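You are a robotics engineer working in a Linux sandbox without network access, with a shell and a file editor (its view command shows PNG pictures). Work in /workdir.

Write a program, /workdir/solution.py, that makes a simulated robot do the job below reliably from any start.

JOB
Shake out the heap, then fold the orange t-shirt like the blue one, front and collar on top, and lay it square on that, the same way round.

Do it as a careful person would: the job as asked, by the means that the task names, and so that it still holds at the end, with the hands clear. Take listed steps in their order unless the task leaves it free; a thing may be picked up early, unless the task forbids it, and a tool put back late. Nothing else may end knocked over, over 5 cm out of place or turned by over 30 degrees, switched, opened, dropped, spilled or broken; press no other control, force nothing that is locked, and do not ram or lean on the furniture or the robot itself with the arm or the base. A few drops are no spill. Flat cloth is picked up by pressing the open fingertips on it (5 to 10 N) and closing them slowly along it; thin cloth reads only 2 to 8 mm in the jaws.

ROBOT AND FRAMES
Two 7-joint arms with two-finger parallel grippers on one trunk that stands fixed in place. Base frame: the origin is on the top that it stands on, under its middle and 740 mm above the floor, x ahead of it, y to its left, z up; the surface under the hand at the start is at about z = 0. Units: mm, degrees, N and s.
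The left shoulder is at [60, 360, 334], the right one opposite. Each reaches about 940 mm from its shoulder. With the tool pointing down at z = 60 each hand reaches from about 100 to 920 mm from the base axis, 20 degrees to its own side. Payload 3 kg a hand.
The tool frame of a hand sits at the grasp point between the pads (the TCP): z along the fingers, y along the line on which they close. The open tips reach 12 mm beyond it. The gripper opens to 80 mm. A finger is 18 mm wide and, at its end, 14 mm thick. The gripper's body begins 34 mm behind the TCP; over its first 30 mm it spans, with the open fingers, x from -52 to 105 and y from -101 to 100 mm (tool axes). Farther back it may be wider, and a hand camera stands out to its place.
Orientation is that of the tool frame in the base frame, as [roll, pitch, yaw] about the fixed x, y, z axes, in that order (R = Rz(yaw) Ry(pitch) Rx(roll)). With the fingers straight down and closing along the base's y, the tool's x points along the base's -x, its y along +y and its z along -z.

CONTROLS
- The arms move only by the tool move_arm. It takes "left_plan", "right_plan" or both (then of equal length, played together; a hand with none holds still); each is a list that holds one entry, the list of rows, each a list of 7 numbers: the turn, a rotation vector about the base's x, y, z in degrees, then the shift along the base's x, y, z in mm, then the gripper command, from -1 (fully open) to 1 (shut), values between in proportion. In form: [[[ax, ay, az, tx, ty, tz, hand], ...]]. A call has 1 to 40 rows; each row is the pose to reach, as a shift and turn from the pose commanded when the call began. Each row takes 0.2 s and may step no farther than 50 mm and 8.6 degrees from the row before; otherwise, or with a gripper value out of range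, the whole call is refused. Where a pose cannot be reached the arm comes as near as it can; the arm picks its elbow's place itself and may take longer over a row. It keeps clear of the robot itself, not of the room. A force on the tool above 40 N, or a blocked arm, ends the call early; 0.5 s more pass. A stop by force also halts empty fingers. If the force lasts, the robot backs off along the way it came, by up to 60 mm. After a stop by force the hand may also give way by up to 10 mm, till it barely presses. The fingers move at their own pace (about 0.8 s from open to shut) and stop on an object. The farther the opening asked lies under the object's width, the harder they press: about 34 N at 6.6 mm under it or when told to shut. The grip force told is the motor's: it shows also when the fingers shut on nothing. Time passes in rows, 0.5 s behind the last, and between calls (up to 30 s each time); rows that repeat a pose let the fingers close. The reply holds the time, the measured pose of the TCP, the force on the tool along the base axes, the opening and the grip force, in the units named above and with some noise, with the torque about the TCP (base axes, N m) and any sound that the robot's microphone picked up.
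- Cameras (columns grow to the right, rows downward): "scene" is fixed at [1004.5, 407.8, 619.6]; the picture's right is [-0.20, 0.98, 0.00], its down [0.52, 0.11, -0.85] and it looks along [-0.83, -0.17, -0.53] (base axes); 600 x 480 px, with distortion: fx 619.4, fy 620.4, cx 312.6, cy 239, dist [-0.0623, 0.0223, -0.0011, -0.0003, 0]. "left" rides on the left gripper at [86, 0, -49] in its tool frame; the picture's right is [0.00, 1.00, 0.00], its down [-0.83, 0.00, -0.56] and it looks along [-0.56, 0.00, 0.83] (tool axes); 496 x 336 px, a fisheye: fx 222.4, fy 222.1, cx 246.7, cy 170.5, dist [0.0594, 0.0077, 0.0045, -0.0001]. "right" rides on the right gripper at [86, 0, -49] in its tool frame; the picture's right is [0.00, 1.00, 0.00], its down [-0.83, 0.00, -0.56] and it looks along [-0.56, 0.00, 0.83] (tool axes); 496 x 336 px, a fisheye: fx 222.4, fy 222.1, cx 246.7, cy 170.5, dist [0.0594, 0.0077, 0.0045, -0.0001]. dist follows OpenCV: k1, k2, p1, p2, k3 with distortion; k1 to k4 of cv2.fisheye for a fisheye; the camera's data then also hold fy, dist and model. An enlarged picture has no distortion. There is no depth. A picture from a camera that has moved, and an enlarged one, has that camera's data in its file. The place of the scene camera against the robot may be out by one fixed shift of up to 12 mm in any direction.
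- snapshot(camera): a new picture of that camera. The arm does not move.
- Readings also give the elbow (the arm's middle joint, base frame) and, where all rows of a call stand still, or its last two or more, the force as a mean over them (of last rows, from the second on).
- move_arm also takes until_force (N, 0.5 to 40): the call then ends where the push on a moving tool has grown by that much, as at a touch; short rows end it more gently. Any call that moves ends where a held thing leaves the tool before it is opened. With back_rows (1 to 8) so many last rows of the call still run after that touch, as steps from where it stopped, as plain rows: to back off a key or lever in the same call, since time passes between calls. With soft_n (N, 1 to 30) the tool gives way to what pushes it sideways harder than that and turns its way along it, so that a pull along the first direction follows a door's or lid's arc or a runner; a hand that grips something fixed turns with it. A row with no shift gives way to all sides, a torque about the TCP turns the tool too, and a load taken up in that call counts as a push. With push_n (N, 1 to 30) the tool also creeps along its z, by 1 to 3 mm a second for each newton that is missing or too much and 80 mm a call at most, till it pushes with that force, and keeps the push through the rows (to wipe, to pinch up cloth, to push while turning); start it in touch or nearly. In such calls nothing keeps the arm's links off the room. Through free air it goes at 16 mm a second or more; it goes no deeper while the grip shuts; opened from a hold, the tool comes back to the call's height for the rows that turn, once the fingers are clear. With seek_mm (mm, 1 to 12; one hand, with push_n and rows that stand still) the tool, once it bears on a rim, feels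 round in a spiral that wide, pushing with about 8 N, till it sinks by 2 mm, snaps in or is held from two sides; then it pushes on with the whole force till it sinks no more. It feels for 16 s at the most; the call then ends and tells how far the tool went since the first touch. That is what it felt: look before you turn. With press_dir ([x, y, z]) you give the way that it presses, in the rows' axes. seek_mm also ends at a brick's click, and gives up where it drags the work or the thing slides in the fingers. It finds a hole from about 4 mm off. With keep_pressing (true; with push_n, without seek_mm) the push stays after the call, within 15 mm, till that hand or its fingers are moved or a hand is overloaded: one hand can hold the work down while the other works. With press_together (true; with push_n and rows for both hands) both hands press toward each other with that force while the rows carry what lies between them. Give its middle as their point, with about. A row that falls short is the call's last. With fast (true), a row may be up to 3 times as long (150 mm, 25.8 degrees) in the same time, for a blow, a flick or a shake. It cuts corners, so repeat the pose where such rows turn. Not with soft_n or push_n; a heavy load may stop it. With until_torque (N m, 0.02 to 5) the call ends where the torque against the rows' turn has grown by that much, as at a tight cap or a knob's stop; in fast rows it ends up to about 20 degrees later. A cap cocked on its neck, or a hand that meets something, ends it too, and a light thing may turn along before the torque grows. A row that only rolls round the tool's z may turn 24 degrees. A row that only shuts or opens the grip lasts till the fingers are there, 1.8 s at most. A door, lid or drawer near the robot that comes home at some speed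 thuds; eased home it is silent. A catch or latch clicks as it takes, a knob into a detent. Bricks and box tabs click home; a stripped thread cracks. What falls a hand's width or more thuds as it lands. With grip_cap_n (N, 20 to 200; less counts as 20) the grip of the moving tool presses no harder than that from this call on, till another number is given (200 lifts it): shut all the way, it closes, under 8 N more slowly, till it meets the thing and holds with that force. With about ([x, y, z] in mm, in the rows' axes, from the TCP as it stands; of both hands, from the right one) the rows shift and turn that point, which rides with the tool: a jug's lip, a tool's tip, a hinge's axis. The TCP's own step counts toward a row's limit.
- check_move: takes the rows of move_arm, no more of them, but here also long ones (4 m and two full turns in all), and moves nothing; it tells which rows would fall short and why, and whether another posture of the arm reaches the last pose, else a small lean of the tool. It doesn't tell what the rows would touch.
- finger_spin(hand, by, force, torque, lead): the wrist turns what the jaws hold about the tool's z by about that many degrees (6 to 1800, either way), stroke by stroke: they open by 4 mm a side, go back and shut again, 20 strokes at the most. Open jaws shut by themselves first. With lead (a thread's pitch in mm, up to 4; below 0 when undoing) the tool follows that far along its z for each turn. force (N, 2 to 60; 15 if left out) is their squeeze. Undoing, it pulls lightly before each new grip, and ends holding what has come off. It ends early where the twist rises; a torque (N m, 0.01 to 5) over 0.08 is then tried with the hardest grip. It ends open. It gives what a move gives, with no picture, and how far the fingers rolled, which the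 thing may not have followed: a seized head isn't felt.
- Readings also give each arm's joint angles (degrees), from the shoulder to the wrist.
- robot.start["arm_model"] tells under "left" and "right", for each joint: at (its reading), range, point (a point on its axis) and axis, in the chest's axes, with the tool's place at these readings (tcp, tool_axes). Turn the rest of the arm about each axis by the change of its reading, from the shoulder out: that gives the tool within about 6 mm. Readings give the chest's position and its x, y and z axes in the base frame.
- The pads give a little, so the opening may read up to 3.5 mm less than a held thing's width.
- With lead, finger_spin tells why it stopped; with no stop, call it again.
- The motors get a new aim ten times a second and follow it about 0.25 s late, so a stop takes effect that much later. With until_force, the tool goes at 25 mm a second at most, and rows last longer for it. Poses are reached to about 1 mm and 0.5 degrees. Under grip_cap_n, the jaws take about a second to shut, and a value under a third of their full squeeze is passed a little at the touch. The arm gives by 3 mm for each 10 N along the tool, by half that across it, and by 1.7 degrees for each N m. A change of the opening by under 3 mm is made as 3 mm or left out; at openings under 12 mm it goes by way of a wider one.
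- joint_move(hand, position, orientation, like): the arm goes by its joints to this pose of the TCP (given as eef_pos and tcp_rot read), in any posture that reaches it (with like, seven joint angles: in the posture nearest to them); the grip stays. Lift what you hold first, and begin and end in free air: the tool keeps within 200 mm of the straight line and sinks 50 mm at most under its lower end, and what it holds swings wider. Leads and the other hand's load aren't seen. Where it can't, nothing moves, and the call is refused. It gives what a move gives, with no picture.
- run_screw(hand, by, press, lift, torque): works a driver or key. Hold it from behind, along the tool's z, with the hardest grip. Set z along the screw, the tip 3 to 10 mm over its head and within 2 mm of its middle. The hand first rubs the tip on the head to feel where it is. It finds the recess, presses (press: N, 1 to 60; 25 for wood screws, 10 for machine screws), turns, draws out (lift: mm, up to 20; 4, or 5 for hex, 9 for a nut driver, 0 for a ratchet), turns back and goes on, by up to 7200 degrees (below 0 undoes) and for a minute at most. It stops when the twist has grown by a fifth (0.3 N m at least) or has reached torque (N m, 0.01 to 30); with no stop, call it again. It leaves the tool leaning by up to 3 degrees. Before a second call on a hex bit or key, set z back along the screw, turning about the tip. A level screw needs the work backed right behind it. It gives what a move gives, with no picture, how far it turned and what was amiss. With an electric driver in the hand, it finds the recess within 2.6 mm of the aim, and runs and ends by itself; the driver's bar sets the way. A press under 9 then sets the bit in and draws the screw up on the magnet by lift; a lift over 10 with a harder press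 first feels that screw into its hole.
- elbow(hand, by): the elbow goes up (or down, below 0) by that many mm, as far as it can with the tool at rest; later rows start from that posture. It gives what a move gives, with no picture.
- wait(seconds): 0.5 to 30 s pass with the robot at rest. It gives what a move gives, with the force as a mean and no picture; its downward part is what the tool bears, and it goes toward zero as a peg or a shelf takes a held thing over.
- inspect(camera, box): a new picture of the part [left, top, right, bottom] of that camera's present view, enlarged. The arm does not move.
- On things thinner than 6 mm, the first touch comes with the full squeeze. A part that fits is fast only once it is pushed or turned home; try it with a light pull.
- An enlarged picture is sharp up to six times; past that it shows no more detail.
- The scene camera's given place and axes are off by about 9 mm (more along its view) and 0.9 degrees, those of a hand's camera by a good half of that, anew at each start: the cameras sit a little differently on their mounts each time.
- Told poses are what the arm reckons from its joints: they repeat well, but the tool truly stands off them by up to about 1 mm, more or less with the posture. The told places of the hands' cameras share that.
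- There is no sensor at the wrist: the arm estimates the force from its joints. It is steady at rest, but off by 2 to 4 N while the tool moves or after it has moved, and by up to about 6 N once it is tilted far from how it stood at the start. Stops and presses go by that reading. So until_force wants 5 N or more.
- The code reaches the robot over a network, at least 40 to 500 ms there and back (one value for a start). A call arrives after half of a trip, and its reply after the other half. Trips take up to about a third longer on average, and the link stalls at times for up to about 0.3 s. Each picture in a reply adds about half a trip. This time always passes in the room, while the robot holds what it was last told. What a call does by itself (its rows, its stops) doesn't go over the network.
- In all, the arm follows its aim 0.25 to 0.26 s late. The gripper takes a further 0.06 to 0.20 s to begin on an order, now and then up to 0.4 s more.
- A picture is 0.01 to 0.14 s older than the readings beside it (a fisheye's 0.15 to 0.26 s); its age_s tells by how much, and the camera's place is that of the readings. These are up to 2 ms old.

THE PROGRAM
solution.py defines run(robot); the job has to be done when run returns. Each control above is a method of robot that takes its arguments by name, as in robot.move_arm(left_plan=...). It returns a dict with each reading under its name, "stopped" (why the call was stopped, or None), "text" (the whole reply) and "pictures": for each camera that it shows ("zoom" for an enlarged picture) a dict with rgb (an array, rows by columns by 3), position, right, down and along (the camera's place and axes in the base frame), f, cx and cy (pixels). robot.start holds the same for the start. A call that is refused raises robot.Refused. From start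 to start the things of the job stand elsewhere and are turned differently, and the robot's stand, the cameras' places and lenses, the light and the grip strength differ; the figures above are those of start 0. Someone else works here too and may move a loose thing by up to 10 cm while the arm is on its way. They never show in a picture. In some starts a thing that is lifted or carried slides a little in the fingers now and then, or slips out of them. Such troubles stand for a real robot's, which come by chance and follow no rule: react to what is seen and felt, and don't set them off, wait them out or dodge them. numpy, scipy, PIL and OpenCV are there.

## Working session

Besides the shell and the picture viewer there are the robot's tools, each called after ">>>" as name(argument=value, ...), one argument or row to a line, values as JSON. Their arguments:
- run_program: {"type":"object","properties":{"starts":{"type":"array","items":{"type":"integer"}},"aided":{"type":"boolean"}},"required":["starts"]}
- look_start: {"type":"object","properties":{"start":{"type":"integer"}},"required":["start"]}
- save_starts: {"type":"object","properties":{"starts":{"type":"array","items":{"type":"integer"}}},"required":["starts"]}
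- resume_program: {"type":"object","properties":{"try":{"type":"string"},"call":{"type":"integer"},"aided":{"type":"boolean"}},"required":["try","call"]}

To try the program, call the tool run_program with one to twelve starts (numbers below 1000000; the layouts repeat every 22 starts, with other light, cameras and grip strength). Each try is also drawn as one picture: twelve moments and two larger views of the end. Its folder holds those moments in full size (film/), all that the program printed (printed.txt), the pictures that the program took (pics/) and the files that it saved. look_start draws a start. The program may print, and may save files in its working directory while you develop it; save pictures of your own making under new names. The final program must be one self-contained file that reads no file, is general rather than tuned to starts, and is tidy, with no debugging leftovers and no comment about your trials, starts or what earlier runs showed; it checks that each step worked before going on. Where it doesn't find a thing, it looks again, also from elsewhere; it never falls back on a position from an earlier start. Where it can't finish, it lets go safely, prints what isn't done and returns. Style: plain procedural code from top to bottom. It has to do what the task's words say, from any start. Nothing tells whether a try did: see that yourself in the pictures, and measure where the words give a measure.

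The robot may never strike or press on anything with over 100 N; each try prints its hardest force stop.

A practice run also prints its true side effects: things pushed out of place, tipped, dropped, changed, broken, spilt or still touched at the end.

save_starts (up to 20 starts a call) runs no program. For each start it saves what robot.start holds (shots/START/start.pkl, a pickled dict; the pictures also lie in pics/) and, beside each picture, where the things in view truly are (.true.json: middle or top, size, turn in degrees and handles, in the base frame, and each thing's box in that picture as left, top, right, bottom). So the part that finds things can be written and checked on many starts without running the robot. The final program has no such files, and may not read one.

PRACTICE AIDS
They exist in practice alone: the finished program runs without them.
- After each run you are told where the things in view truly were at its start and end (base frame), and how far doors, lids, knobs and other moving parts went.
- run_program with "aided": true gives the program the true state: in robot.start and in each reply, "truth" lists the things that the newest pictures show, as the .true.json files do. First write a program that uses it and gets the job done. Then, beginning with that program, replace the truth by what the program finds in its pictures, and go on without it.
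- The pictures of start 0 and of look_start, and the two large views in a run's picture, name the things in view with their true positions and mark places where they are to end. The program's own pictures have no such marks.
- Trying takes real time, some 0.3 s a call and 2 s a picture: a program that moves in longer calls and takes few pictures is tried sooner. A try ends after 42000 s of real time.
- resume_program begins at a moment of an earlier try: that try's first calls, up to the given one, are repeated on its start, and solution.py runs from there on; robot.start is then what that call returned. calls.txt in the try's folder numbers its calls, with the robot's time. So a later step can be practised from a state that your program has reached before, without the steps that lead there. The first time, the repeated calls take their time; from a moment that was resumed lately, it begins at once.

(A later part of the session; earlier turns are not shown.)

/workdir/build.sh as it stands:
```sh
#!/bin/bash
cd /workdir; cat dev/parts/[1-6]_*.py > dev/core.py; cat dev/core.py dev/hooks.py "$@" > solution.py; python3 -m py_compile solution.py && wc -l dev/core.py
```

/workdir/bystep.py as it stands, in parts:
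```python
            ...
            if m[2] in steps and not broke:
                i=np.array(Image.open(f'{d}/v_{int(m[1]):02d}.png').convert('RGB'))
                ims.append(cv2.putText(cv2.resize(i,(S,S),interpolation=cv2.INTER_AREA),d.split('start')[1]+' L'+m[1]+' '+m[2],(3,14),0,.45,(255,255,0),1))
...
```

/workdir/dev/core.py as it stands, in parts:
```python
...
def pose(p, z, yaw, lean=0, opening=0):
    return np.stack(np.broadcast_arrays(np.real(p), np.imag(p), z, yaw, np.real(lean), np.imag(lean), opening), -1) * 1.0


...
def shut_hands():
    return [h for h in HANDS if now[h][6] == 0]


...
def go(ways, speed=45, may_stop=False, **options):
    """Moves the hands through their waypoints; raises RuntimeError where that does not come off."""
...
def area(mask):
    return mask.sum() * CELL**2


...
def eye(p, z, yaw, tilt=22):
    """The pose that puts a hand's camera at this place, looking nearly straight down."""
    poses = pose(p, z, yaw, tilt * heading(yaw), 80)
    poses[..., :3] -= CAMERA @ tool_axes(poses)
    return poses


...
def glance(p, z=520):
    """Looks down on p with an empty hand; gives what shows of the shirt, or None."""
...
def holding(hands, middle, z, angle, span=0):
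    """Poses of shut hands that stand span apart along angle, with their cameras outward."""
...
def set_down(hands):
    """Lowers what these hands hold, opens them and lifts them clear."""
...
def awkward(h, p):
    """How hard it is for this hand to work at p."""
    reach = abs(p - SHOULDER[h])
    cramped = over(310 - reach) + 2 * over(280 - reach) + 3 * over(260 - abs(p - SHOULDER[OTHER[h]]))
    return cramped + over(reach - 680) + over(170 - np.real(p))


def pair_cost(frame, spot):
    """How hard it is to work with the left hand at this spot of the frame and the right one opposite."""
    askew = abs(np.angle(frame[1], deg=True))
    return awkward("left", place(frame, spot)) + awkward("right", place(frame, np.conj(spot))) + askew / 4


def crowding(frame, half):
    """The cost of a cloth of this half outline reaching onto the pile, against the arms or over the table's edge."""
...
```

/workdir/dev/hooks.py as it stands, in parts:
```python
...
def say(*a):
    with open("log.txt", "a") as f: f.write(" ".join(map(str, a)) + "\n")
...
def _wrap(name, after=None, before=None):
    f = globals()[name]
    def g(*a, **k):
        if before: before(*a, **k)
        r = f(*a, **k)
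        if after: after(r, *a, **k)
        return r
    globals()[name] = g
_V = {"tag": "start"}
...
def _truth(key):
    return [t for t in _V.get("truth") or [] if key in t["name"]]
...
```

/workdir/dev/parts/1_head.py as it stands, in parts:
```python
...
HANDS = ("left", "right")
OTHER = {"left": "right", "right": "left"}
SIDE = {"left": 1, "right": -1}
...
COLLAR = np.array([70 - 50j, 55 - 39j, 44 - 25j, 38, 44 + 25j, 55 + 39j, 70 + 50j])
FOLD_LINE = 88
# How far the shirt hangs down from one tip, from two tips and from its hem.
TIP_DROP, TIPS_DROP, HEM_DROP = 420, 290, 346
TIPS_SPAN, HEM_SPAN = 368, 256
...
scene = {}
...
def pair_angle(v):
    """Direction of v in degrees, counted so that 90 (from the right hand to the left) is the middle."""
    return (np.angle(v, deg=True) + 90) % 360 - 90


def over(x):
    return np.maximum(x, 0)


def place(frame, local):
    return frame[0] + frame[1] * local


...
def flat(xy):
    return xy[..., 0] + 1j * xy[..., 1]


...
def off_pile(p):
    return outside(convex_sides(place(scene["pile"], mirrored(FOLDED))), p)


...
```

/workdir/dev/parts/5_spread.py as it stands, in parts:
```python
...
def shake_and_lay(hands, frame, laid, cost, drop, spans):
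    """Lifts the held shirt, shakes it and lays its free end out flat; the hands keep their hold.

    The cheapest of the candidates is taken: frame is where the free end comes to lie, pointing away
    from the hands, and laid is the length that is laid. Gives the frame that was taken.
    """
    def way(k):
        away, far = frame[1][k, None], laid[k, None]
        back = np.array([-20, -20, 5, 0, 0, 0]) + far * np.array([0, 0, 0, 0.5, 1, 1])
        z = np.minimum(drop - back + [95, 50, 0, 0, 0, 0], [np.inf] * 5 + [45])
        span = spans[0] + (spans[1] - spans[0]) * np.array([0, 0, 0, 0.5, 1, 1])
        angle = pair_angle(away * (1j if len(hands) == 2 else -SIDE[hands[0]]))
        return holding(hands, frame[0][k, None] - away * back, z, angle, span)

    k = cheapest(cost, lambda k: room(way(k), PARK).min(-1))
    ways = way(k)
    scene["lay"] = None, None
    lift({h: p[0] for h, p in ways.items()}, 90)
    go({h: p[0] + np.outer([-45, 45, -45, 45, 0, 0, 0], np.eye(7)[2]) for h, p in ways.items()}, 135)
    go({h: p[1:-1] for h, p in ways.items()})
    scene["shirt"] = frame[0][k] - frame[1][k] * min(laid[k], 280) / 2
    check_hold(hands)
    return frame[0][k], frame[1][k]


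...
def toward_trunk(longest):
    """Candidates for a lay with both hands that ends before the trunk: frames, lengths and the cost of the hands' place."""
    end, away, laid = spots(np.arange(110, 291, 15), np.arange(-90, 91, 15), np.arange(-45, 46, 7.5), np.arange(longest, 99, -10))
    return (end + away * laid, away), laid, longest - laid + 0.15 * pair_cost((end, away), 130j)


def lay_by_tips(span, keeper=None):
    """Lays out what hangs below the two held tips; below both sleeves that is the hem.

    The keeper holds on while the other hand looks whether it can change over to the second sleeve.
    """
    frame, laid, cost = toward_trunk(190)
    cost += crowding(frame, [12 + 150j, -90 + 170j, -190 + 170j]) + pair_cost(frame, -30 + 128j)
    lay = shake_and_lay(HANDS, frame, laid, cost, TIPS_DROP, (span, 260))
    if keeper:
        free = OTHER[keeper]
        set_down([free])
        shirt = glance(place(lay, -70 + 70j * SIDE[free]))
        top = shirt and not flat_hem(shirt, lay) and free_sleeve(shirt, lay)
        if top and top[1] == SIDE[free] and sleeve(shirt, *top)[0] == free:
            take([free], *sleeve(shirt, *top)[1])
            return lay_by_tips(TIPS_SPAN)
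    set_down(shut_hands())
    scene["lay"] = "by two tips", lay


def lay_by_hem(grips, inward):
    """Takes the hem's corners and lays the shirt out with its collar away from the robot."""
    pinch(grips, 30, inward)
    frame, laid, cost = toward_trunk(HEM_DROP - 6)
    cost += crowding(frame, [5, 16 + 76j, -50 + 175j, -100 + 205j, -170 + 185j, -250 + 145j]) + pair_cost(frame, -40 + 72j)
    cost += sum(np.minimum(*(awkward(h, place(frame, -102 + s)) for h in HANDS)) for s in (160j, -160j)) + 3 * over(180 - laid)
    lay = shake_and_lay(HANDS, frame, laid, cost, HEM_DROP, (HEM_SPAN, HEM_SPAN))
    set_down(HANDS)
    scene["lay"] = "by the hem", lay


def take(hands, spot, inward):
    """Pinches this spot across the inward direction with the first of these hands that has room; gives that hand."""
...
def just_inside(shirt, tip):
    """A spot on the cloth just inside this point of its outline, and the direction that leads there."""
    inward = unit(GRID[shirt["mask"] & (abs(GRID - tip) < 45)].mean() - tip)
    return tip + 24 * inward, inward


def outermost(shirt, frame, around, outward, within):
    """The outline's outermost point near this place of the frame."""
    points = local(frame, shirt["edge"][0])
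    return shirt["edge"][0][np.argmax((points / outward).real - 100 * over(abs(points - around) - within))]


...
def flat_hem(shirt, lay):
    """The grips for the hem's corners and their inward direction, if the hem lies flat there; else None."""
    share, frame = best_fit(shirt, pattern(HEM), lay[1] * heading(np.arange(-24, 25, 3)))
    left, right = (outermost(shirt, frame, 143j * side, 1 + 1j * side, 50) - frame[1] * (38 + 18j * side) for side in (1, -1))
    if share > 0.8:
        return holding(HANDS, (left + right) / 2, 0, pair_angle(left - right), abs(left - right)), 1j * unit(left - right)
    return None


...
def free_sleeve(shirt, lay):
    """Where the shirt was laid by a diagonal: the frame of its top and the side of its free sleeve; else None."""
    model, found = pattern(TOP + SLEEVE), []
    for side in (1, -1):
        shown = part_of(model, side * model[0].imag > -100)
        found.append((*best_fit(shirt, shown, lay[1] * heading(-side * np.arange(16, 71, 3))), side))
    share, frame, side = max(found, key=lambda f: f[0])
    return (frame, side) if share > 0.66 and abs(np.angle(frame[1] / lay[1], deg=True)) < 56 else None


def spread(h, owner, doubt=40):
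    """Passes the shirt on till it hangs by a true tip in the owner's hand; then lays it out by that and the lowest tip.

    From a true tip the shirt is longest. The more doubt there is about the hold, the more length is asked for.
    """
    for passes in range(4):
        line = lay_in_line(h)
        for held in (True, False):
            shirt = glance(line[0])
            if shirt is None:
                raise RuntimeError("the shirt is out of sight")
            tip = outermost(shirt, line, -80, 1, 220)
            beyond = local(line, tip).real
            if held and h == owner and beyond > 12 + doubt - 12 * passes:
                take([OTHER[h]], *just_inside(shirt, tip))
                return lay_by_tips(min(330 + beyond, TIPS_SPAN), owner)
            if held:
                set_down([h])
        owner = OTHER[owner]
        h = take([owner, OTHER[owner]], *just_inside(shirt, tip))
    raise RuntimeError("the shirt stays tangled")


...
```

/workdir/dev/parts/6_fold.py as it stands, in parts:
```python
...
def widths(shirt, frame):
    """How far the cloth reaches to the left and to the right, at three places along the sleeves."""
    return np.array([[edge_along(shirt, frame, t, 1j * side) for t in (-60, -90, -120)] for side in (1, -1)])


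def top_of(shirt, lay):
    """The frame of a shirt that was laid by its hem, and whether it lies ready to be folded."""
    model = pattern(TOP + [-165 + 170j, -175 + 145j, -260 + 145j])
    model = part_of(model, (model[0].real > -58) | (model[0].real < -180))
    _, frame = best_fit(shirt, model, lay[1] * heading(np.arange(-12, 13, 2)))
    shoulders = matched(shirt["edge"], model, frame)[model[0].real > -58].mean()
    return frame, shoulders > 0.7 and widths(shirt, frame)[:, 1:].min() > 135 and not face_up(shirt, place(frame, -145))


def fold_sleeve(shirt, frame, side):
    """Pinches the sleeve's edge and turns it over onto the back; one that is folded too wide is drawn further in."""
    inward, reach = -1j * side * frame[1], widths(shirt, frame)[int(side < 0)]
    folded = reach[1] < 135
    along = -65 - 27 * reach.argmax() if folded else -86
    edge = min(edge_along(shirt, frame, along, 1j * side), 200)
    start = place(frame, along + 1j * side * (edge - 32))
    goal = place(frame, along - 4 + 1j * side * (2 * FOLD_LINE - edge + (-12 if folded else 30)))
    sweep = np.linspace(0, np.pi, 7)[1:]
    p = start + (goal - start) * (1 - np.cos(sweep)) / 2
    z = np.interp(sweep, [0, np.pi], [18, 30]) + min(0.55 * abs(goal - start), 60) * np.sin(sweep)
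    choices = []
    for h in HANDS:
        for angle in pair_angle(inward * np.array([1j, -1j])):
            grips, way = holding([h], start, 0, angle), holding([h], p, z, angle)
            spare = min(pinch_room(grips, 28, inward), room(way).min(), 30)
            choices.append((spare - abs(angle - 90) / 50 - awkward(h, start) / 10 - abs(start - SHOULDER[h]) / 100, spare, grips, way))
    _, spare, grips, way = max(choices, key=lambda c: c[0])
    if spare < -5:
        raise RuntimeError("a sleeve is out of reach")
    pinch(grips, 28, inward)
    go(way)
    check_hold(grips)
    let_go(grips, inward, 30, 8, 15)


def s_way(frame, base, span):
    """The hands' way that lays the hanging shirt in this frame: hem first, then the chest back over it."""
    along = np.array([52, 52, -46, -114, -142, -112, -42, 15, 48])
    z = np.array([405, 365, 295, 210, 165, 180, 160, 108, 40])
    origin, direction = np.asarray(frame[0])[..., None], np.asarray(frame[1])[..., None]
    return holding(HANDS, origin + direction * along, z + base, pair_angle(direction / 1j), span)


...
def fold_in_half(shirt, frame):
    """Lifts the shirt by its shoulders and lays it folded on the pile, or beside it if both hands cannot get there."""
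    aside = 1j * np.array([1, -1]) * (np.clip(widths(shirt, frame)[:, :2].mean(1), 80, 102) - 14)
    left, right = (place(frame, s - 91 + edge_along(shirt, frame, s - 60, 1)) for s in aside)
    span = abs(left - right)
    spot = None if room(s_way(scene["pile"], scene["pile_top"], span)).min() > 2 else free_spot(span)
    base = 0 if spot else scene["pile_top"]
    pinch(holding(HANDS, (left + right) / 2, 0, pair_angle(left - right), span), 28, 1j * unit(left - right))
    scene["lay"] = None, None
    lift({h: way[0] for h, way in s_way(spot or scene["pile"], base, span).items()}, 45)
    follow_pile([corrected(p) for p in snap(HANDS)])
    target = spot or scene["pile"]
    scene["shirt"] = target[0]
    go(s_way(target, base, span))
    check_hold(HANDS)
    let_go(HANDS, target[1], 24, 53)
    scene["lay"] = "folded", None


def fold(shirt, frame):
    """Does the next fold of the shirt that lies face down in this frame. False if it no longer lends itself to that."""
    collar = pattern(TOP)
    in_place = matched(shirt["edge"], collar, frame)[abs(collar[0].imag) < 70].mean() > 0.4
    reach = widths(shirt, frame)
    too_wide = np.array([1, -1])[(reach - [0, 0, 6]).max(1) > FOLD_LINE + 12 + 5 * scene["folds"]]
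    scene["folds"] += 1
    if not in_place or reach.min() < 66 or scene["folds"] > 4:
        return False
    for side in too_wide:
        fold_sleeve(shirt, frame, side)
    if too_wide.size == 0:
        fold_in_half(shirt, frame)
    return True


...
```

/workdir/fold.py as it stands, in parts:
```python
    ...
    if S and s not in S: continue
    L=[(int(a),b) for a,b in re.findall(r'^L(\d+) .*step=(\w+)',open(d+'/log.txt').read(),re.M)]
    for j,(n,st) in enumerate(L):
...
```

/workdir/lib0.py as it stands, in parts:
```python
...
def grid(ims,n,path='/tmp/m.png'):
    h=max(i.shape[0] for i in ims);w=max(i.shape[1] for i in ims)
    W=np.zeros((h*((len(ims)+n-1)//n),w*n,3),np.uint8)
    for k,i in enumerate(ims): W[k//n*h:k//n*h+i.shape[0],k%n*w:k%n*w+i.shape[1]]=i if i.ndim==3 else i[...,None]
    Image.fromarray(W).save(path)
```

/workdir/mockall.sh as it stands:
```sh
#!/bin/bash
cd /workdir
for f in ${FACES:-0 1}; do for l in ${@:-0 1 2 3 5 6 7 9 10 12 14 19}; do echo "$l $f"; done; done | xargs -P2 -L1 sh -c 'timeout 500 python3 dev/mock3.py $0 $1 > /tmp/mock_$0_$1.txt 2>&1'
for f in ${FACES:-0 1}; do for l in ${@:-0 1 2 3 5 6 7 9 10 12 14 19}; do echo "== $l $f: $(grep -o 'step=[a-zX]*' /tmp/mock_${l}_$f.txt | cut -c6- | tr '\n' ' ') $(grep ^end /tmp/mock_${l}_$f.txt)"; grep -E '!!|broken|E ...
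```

View /tmp/m.png

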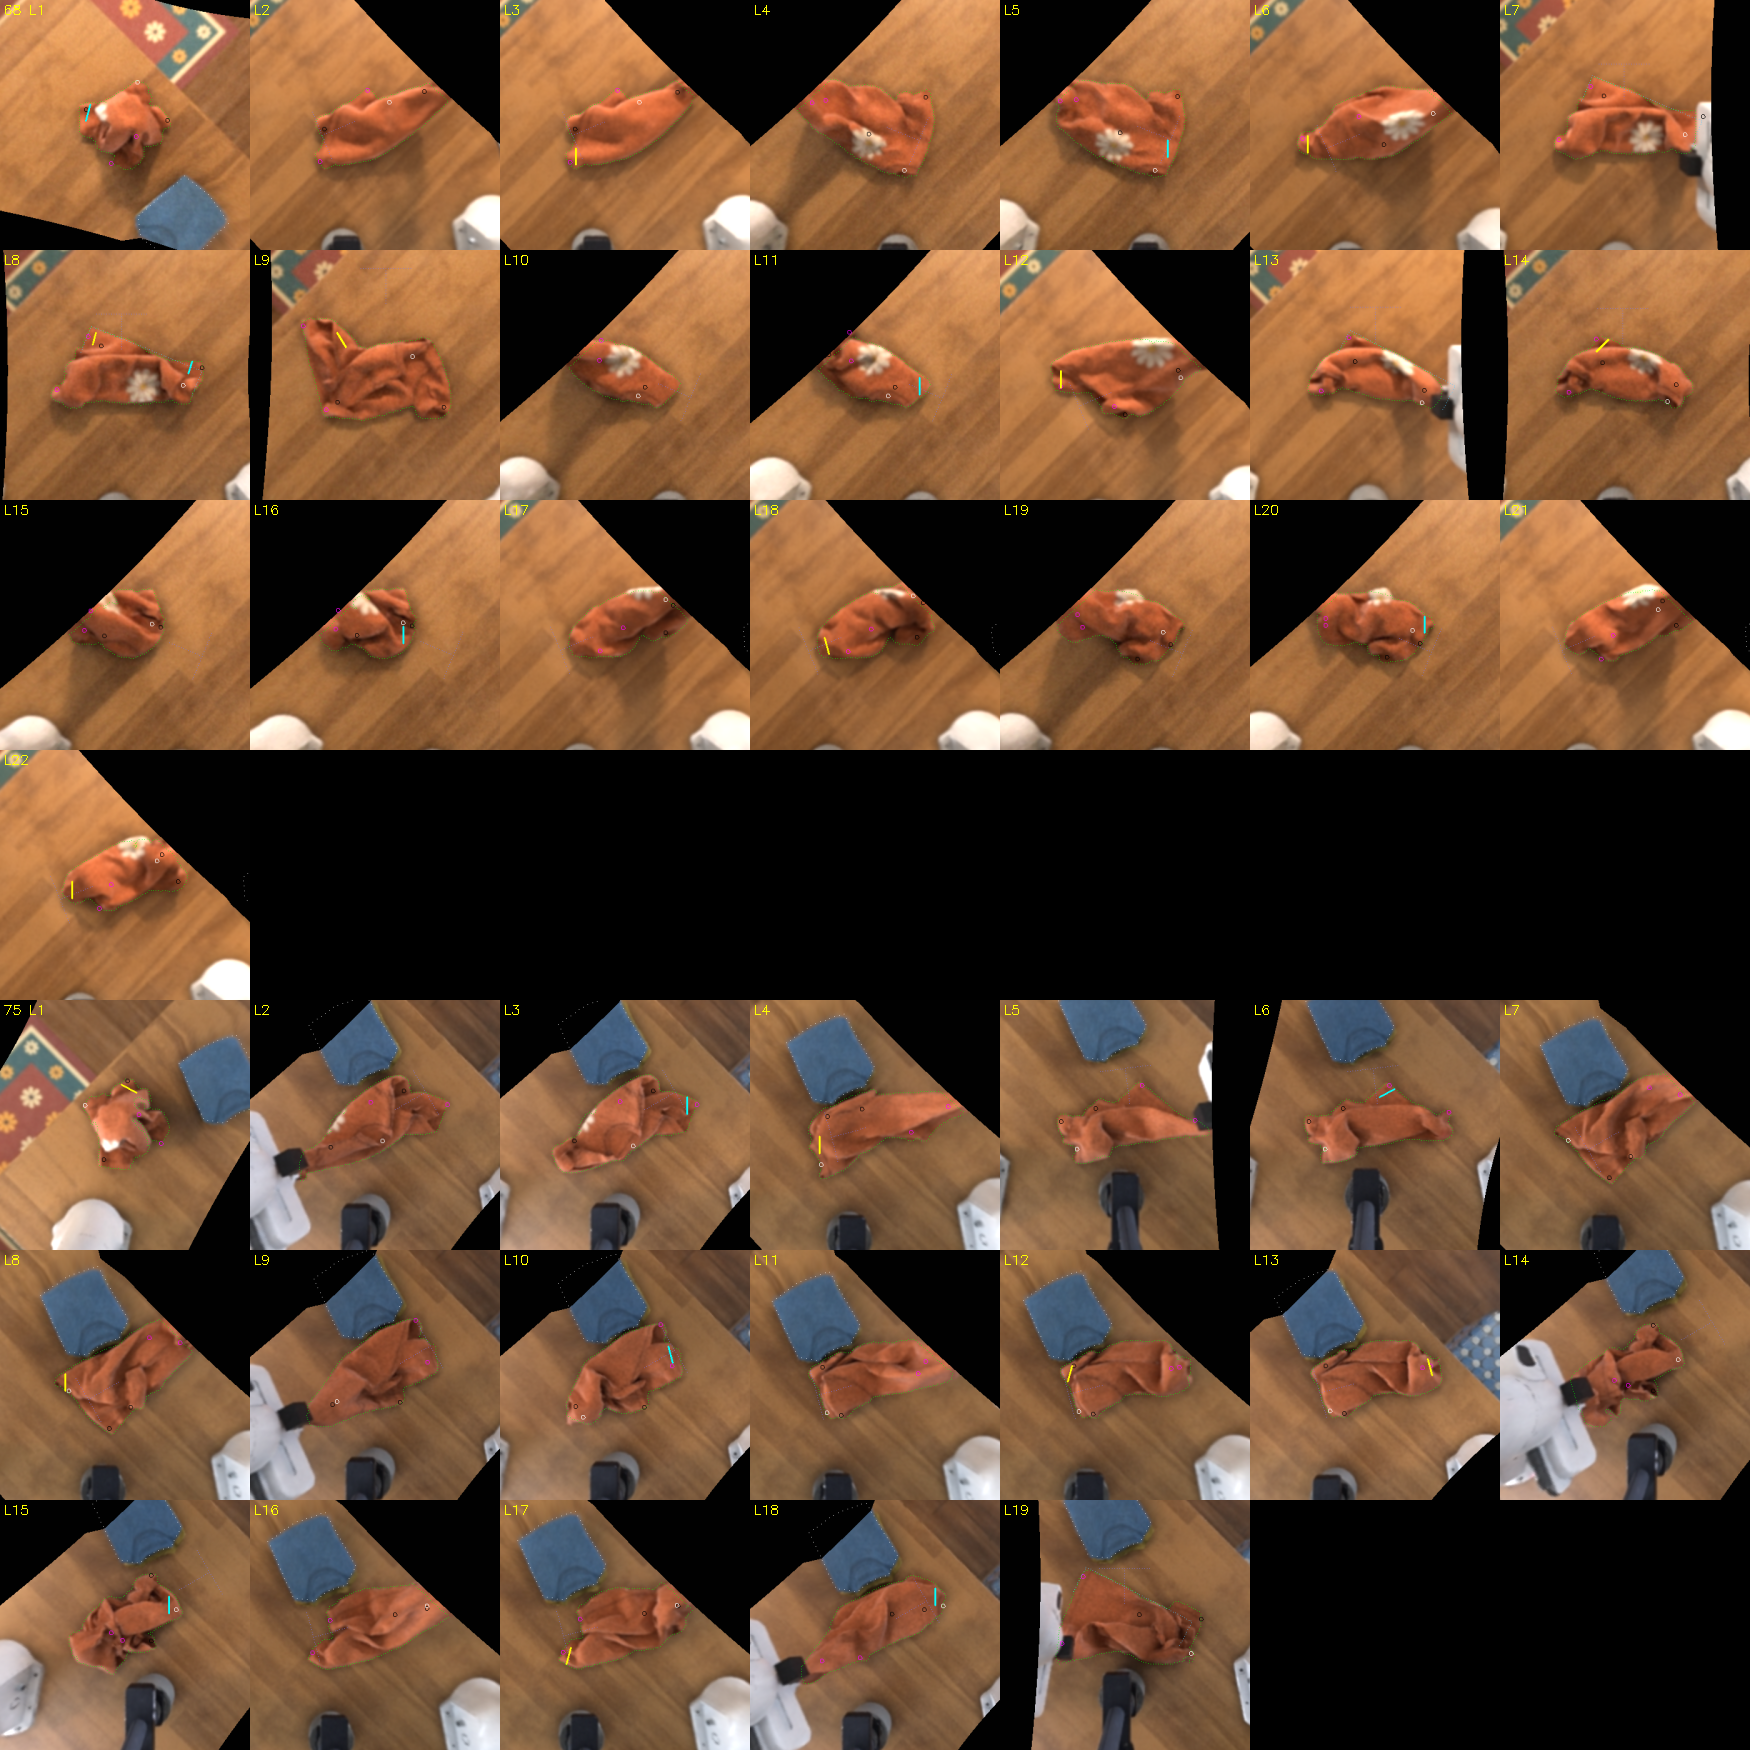

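```bash
cd /workdir && cat > sheet2.py <<'E'
# sheet2.py <try> <starts,comma> [steps,comma] [size]: looks with a pinch drawn or of the given steps, cropped
from lib0 import *
import glob,sys,re
T=sys.argv[1]; S=int(sys.argv[4]) if len(sys.argv)>4 else 200; ims=[]; n=1600//S
for s in sys.argv[2].split(','):
    d=f'runs/{T}_start{s}'; txt=open(d+'/log.txt').read(); r=[]
    for m in re.finditer(r'^L(\d+) .*step=(\w+).*\n((?:   .*\n)*)',txt,re.M):
        if 'pinch' not in m[3] or (len(sys.argv)>3 and sys.argv[3] and m[2] not in sys.argv[3].split(',')): continue
        i=np.array(Image.open(f'{d}/v_{int(m[1]):02d}.png').convert('RGB'))[45:-45,45:-45]
        f=re.findall(r'fit \d+ ([\d.]+)',m[3])
        r.append(cv2.putText(cv2.resize(i,(S,S),interpolation=cv2.INTER_AREA),('' if r else s+' ')+f'L{m[1]} {m[2]} '+' '.join(x[1:] for x in f),(3,14),0,.42,(255,255,0),1))
    ims+=r+[np.zeros((S,S,3),'u1')]*(-len(r)%n)
grid(ims,n)
E
python3 sheet2.py 032 69,71,78 "" 228; grep -E 'top \(' runs/032_start{69,71,296,73}/log.txt | cut -c6-120
```

```text
032_start69/log.txt:   top (25,0)@-0 False [[151, 144, 141], [172, 207, 197]]
032_start69/log.txt:   top (17,-34)@-12 False [[169, 196, 177], [164, 160, 131]]
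032_start71/log.txt:   top (21,-23)@-2 False [[168, 184, 174], [126, 192, 183]]
032_start296/log.txt:   top (1,1)@-0 True [[180, 180, 170], [171, 173, 168]]
032_start296/log.txt:   top (-33,51)@8 False [[110, 122, 128], [166, 228, 213]]
032_start73/log.txt:   top (19,67)@10 False [[152, 135, 115], [171, 204, 224]]
032_start73/log.txt:   top (18,16)@2 True [[165, 156, 145], [176, 217, 204]]
```

View /tmp/m.png

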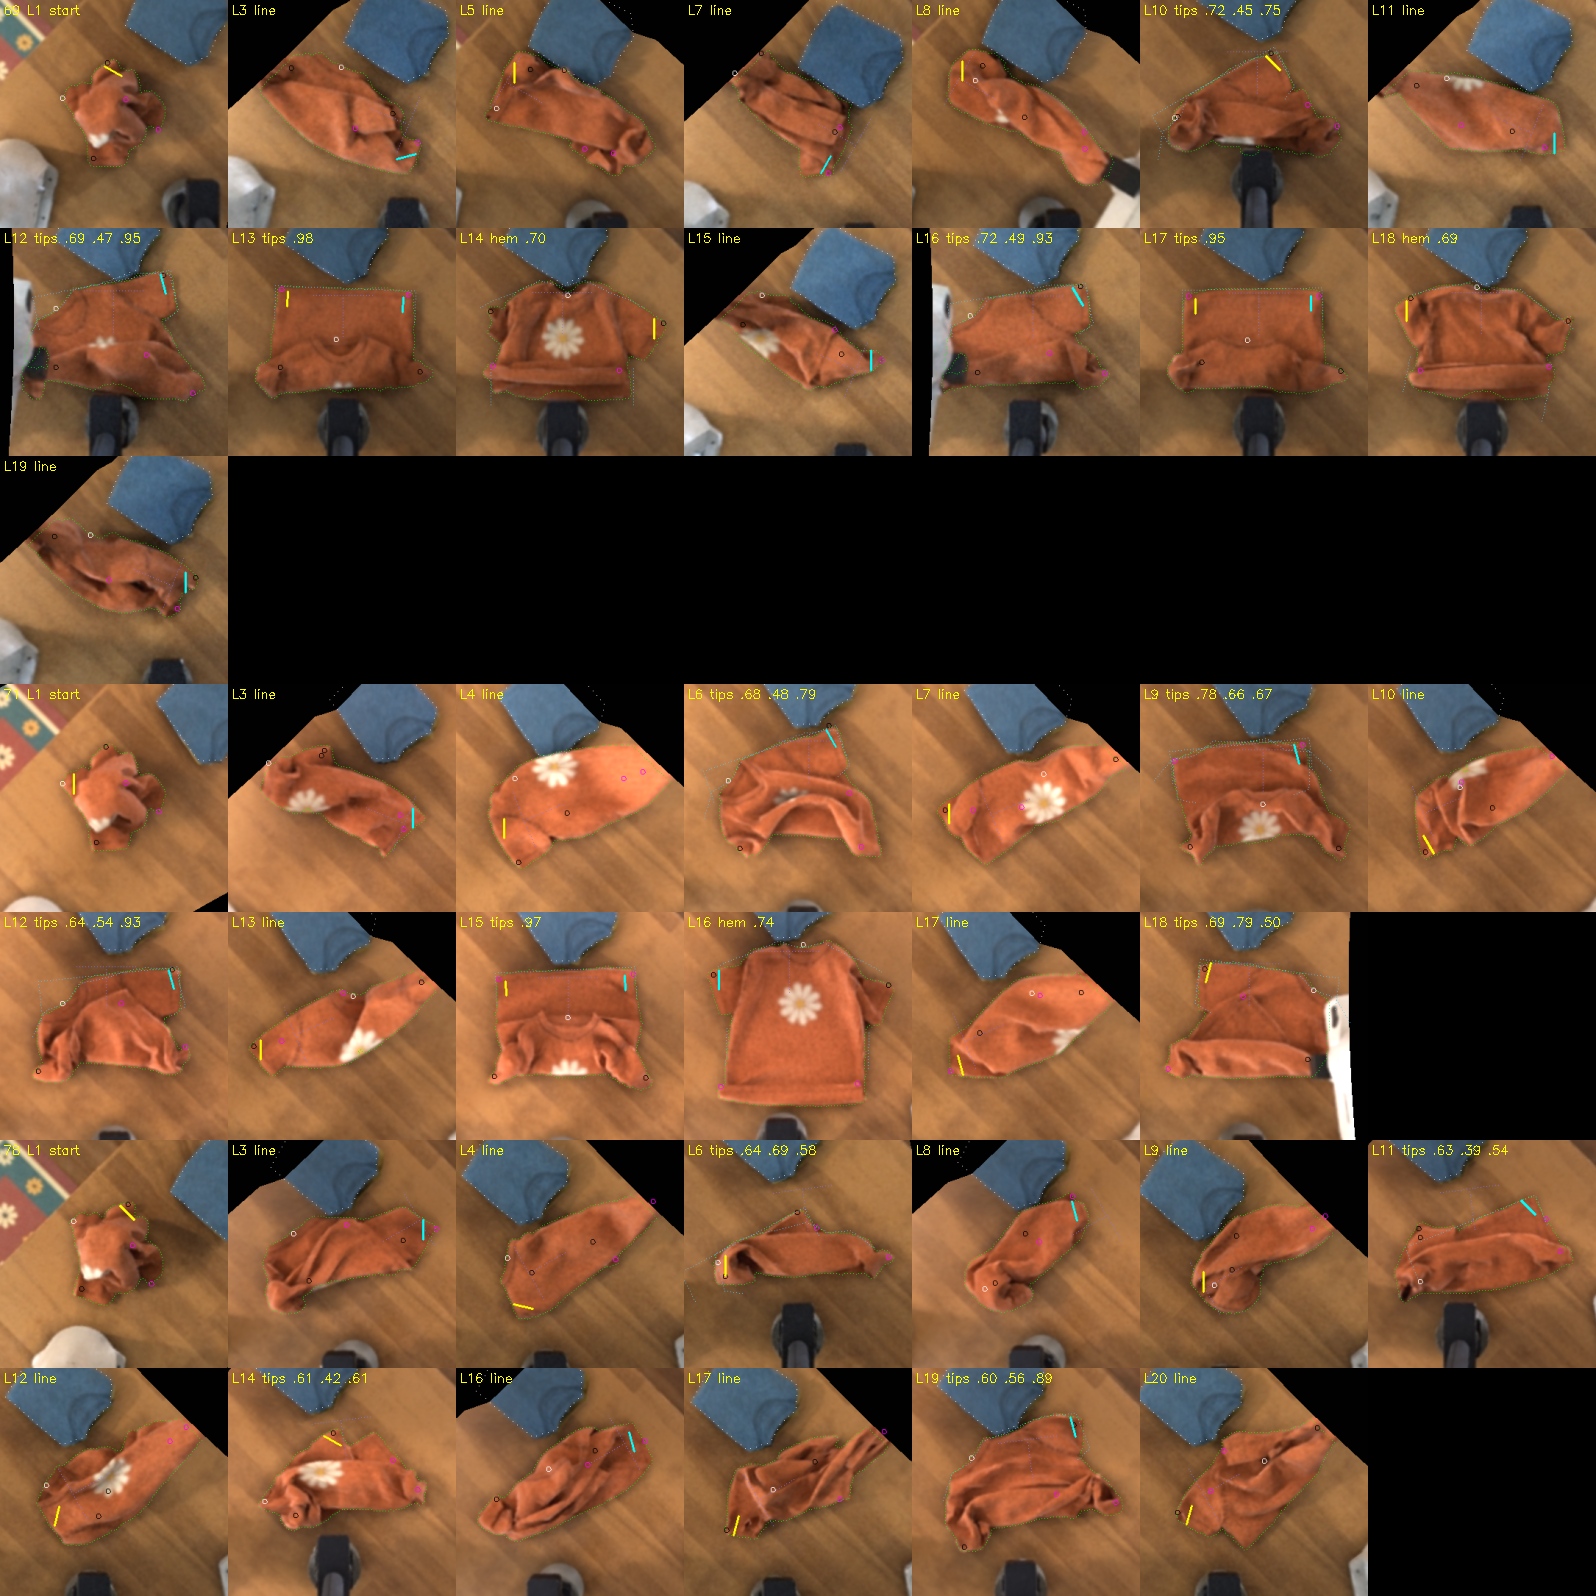

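```bash
cd /workdir && for f in runs/032_*/log.txt; do grep -A1 'step=tips' $f | grep -B1 -E 'fit 70 0\.(7[4-9]|[89])' | grep -E 'area|fit' | paste - - | awk -v f=${f:14:3} '{printf "%s %s a%s %s; ", f,$1,$9,$(NF-1)}'; done; echo
python3 - <<'E'
p='dev/parts/5_spread.py'; s=open(p).read()
s=s.replace('''    go({h: p[0] + np.outer([-45, 45, -45, 45, 0, 0, 0], np.eye(7)[2]) for h, p in ways.items()}, 135)
''','''    flicks = np.array([-1, 1, -1, 1, -1, 1, 0, 0, 0, 0, 0])
    go({h: p[0] + pose(45 * frame[1][k] * flicks, 45 * flicks, 0) for h, p in ways.items()}, 135)
''')
a=s.index('def lay_by_tips'); b=s.index('def lay_by_hem')
s=s[:a]+'''def lay_by_tips(span, keeper=None, changes=2):
    """Lays out what hangs below the two held tips; below both sleeves that is the hem.

    The keeper holds on while the other hand looks for a better tip and changes over to it.
    """
    frame, laid, cost = toward_trunk(190)
    cost += crowding(frame, [12 + 150j, -90 + 170j, -190 + 170j]) + pair_cost(frame, -30 + 128j)
    lay = shake_and_lay(HANDS, frame, laid, cost, TIPS_DROP, (span, min(span, 260)))
    if keeper:
        free = OTHER[keeper]
        set_down([free])
        shirt = glance(place(lay, -70 + 70j * SIDE[free]))
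        if shirt and not flat_hem(shirt, lay):
            top = free_sleeve(shirt, lay)
            if top and top[1] == SIDE[free] and sleeve(shirt, *top)[0] == free and abs(top[0][1] - lay[1]) > 0.27:
                take([free], *sleeve(shirt, *top)[1])
                return lay_by_tips(TIPS_SPAN)
            if not top and changes:
                take([free], *just_inside(shirt, outermost(shirt, lay, -40 + 40j * SIDE[free], 1, 150)))
                return lay_by_tips(250, free, changes - 1)
    set_down(shut_hands())
    scene["lay"] = "by two tips", lay


'''+s[b:]
s=s.replace("    if share > 0.8:\n","    if share > 0.75 and area(shirt[\"mask\"]) > 52000:\n")
s=s.replace('''    """Where the shirt was laid by a diagonal: the frame of its top and the side of its free sleeve; else None."""''','''    """Where a shoulder with its sleeve lies flat: the frame of the shirt's top and the side of that sleeve; else None."""''')
s=s.replace("np.arange(16, 71, 3)","np.arange(-5, 71, 3)").replace("if share > 0.66 and","if share > 0.7 and")
s=s.replace('''    for passes in range(4):
''','''    for passes in range(5):
''').replace("if held and h == owner and beyond > 12 + doubt - 12 * passes:","if held and h == owner and beyond > 12 + doubt - 15 * passes**2:")
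open(p,'w').write(s)

p='dev/parts/6_fold.py'; s=open(p).read()
s=s.replace("shoulders > 0.7 and widths(shirt, frame)[:, 1:].min() > 135","shoulders > 0.6 and widths(shirt, frame)[:, 1:].min() > 125")
s=s.replace("np.arange(-12, 13, 2)","np.arange(-8, 9, 2)")
s=s.replace("folded = reach[1] < 135","folded = reach[1] < 125")
s=s.replace("(2 * FOLD_LINE - edge + (-12 if folded else 30))","(2 * FOLD_LINE - edge - 12 if folded else 8)")
s=s.replace("FOLD_LINE + 12 + 5 * scene","FOLD_LINE + 10 + 5 * scene")
s=s.replace('''    """The hands' way that lays the hanging shirt in this frame: hem first, then the chest back over it."""''','''    """The hands' way that lays the hanging shirt in this frame: hem first, then the chest back over it.

    Hands that are drawn together and turned keep the sides of the hem shut as it lands.
    """''')
s=s.replace('''    return holding(HANDS, origin + direction * along, z + base, pair_angle(direction / 1j), span)
''','''    gathered = np.array([1, 1, 1, 1, 1, 0.7, 0.3, 0, 0])
    spans = np.maximum(span + 10 - (10 + GATHER) * gathered, 124)
    ways = holding(HANDS, origin + direction * along, z + base, pair_angle(direction / 1j), spans)
    return {h: way + pose(0, 0, SIDE[h] * TWIST * gathered) for h, way in ways.items()}
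''')
s=s.replace("np.clip(widths(shirt, frame)[:, :2].mean(1), 80, 102) - 14","np.clip(widths(shirt, frame)[:, :2].mean(1), 82, 98) - 14")
s=s.replace("s - 91 + edge_along","s - 60 - INSET + edge_along").replace("pair_angle(left - right), span), 28,","pair_angle(left - right), span), min(INSET, 28),")
open(p,'w').write(s)
p='dev/parts/1_head.py'; s=open(p).read()
s=s.replace("FOLD_LINE = 88\n","FOLD_LINE = 88\nGATHER, TWIST, INSET = 22, 0, 31\n")
open(p,'w').write(s)
E
cat > dev/cheat.py <<'E'
# practice only: find sleeves by the truth, stop after the first fold
def _sleeves(): 
    t = [t for t in _truth("orange") if "own_corners" in t]
    return flat(np.array(t[0]["own_corners"][2:])) if t else None
_by_tip = spread_by_tip
def spread_by_tip(shirt, merit):
    S = _sleeves()
    if _V.get("folds", 0) >= FOLDS_WANTED: raise SystemExit
    if S is not None and scene["hitches"] == 0:
        P = shirt["edge"][0]
        c = [(abs(P - s).min() + awkward(h, s) / 3 + over(25 - off_pile(s)), h, P[abs(P - s).argmin()]) for h, s in zip(HANDS, S)]
        d, h, tip = min(c, key=lambda c: c[0])
        if d < 45: return spread(take([h, OTHER[h]], *just_inside(shirt, tip)), h, 0)
    return _by_tip(shirt, merit)
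_sleeve = sleeve
def sleeve(shirt, frame, side):
    hand, where = _sleeve(shirt, frame, side); S = _sleeves()
    return (hand if S is None else HANDS[abs(S - where[0]).argmin()]), where
_wrap("fold_in_half", lambda *a: _V.update(folds=_V.get("folds", 0) + 1))
FOLDS_WANTED = 1
def _variant(r, *a):
    v = VARIANTS[min(VARIANTS, key=lambda p: abs(p - scene["pile"][0]))]
    globals().update(v); say("   variant", v)
_wrap("survey", _variant)
PILES = {0: 537-4j, 1: 181-566j, 2: 311-499j, 3: 394+12j, 4: 629+104j, 5: 514-11j, 6: 513-7j, 7: 431-3j, 8: 547+167j, 9: 419+40j, 10: 584+299j, 11: 605+92j, 12: 415+55j, 13: 573+39j, 14: 488-26j, 15: 465+72j, 16: 607+86j, 17: 363-539j, 18: 594+64j, 19: 527-7j}
E
cat > /tmp/var.py <<'E'
_A, _B = dict(GATHER=22, TWIST=0), dict(GATHER=0, TWIST=28)
_C, _D = dict(INSET=31), dict(INSET=25)
VARIANTS = {PILES[l]: v for ls, v in (((0, 1, 3), {**_A, **_C}), ((5, 2, 7), {**_B, **_C}), ((19, 10, 9), {**_A, **_D}), ((14, 4, 12), {**_B, **_D})) for l in ls}
E
./build.sh dev/cheat.py /tmp/var.py; FACES=0 ./mockall.sh 0 1 2 3 5 7 9 10 12 14 19 2>&1 | cut -c1-200; ls dev/*.pkl; grep -n 'def survey' -A8 dev/cal.py | head -20
```

```text
296 L3 a63 0.97; 296 L4 a65 0.97; 296 L12 a62 0.96; 296 L13 a61 0.97; 66/ L8 a62 0.91; 66/ L9 a60 0.91; 67/ L8 a60 0.93; 67/ L9 a60 0.94; 67/ L17 a68 0.88; 68/ L7 a43 0.85; 68/ L8 a44 0.86; 69/ L13 a63 0.98; 69/ L17 a62 0.95; 69/ L20 a63 0.99; 71/ L8 a60 0.75; 71/ L9 a61 0.78; 71/ L14 a64 0.96; 71/ L15 a65 0.97; 72/ L8 a64 0.93; 72/ L9 a65 0.92; 73/ L3 a65 0.89; 73/ L4 a64 0.91; 73/ L7 a67 0.96; 73/ L8 a66 0.95; 78/ L21 a61 0.95; 80/ L13 a70 0.83; 85/ L5 a55 0.78; 85/ L6 a56 0.78; 85/ L11 a63 0.98; 85/ L12 a62 0.97; 85/ L18 a54 0.76; 
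1179 dev/core.py
== 0 0: start line line line tips tips hem sleeve folded  end t=212 c=115 real=10
== 1 0: start line line line tips tips line tips tips hem sleeve folded carried  end t=269 c=144 real=12
== 2 0: start line line line tips tips line tips tips hem sleeve folded carried  end t=269 c=144 real=13
== 3 0: start line line line tips tips line tips tips hem sleeve folded  end t=258 c=139 real=12
!! call 79 gap 1 pole 44  row 3/10 ['right'] L10[286. 130. 384.] R0[304.  44. 401.] q3 [0, 4]
== 5 0: start line line line tips tips line tips tips hem sleeve folded  end t=248 c=135 real=12
== 7 0: start line line line tips tips hem sleeve folded  end t=212 c=115 real=11
== 9 0: start line line line tips tips hem sleeve folded  end t=214 c=116 real=11
== 10 0: start line line line tips tips hem sleeve folded carried  end t=232 c=124 real=12
== 12 0: start line line line tips tips hem sleeve folded  end t=216 c=117 real=11
== 14 0: start line line line tips tips hem sleeve folded  end t=212 c=115 real=11
== 19 0: start line line line tips tips hem sleeve folded  end t=209 c=114 real=11
dev/scenes.pkl
60:def survey(s):
61-    return [("left" if "left" in f else "right", load(f)) for f in sorted(glob.glob(f'/workdir/runs/007_start{s}/pics/*.png'))[3:]]
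62-
63-if __name__ == "__main__":
64-    from lib0 import topview
65-    for s in [0,1,2,3,5,6,7,9,10,12,14,19]:
66-        pics = survey(s); t = time.time()
67-        x, info = calibrate(pics)
68-        T = {t['name']: t for c in ['scene','left','right'] for t in json.load(open(f'/workdir/shots/{s}/pics/000_{c}.true.json'))['things']}
```

```bash
cd /workdir && echo 'LIMIT = 290' >> /tmp/var.py && ./build.sh dev/cheat.py /tmp/var.py
```

```text
1179 dev/core.py
```

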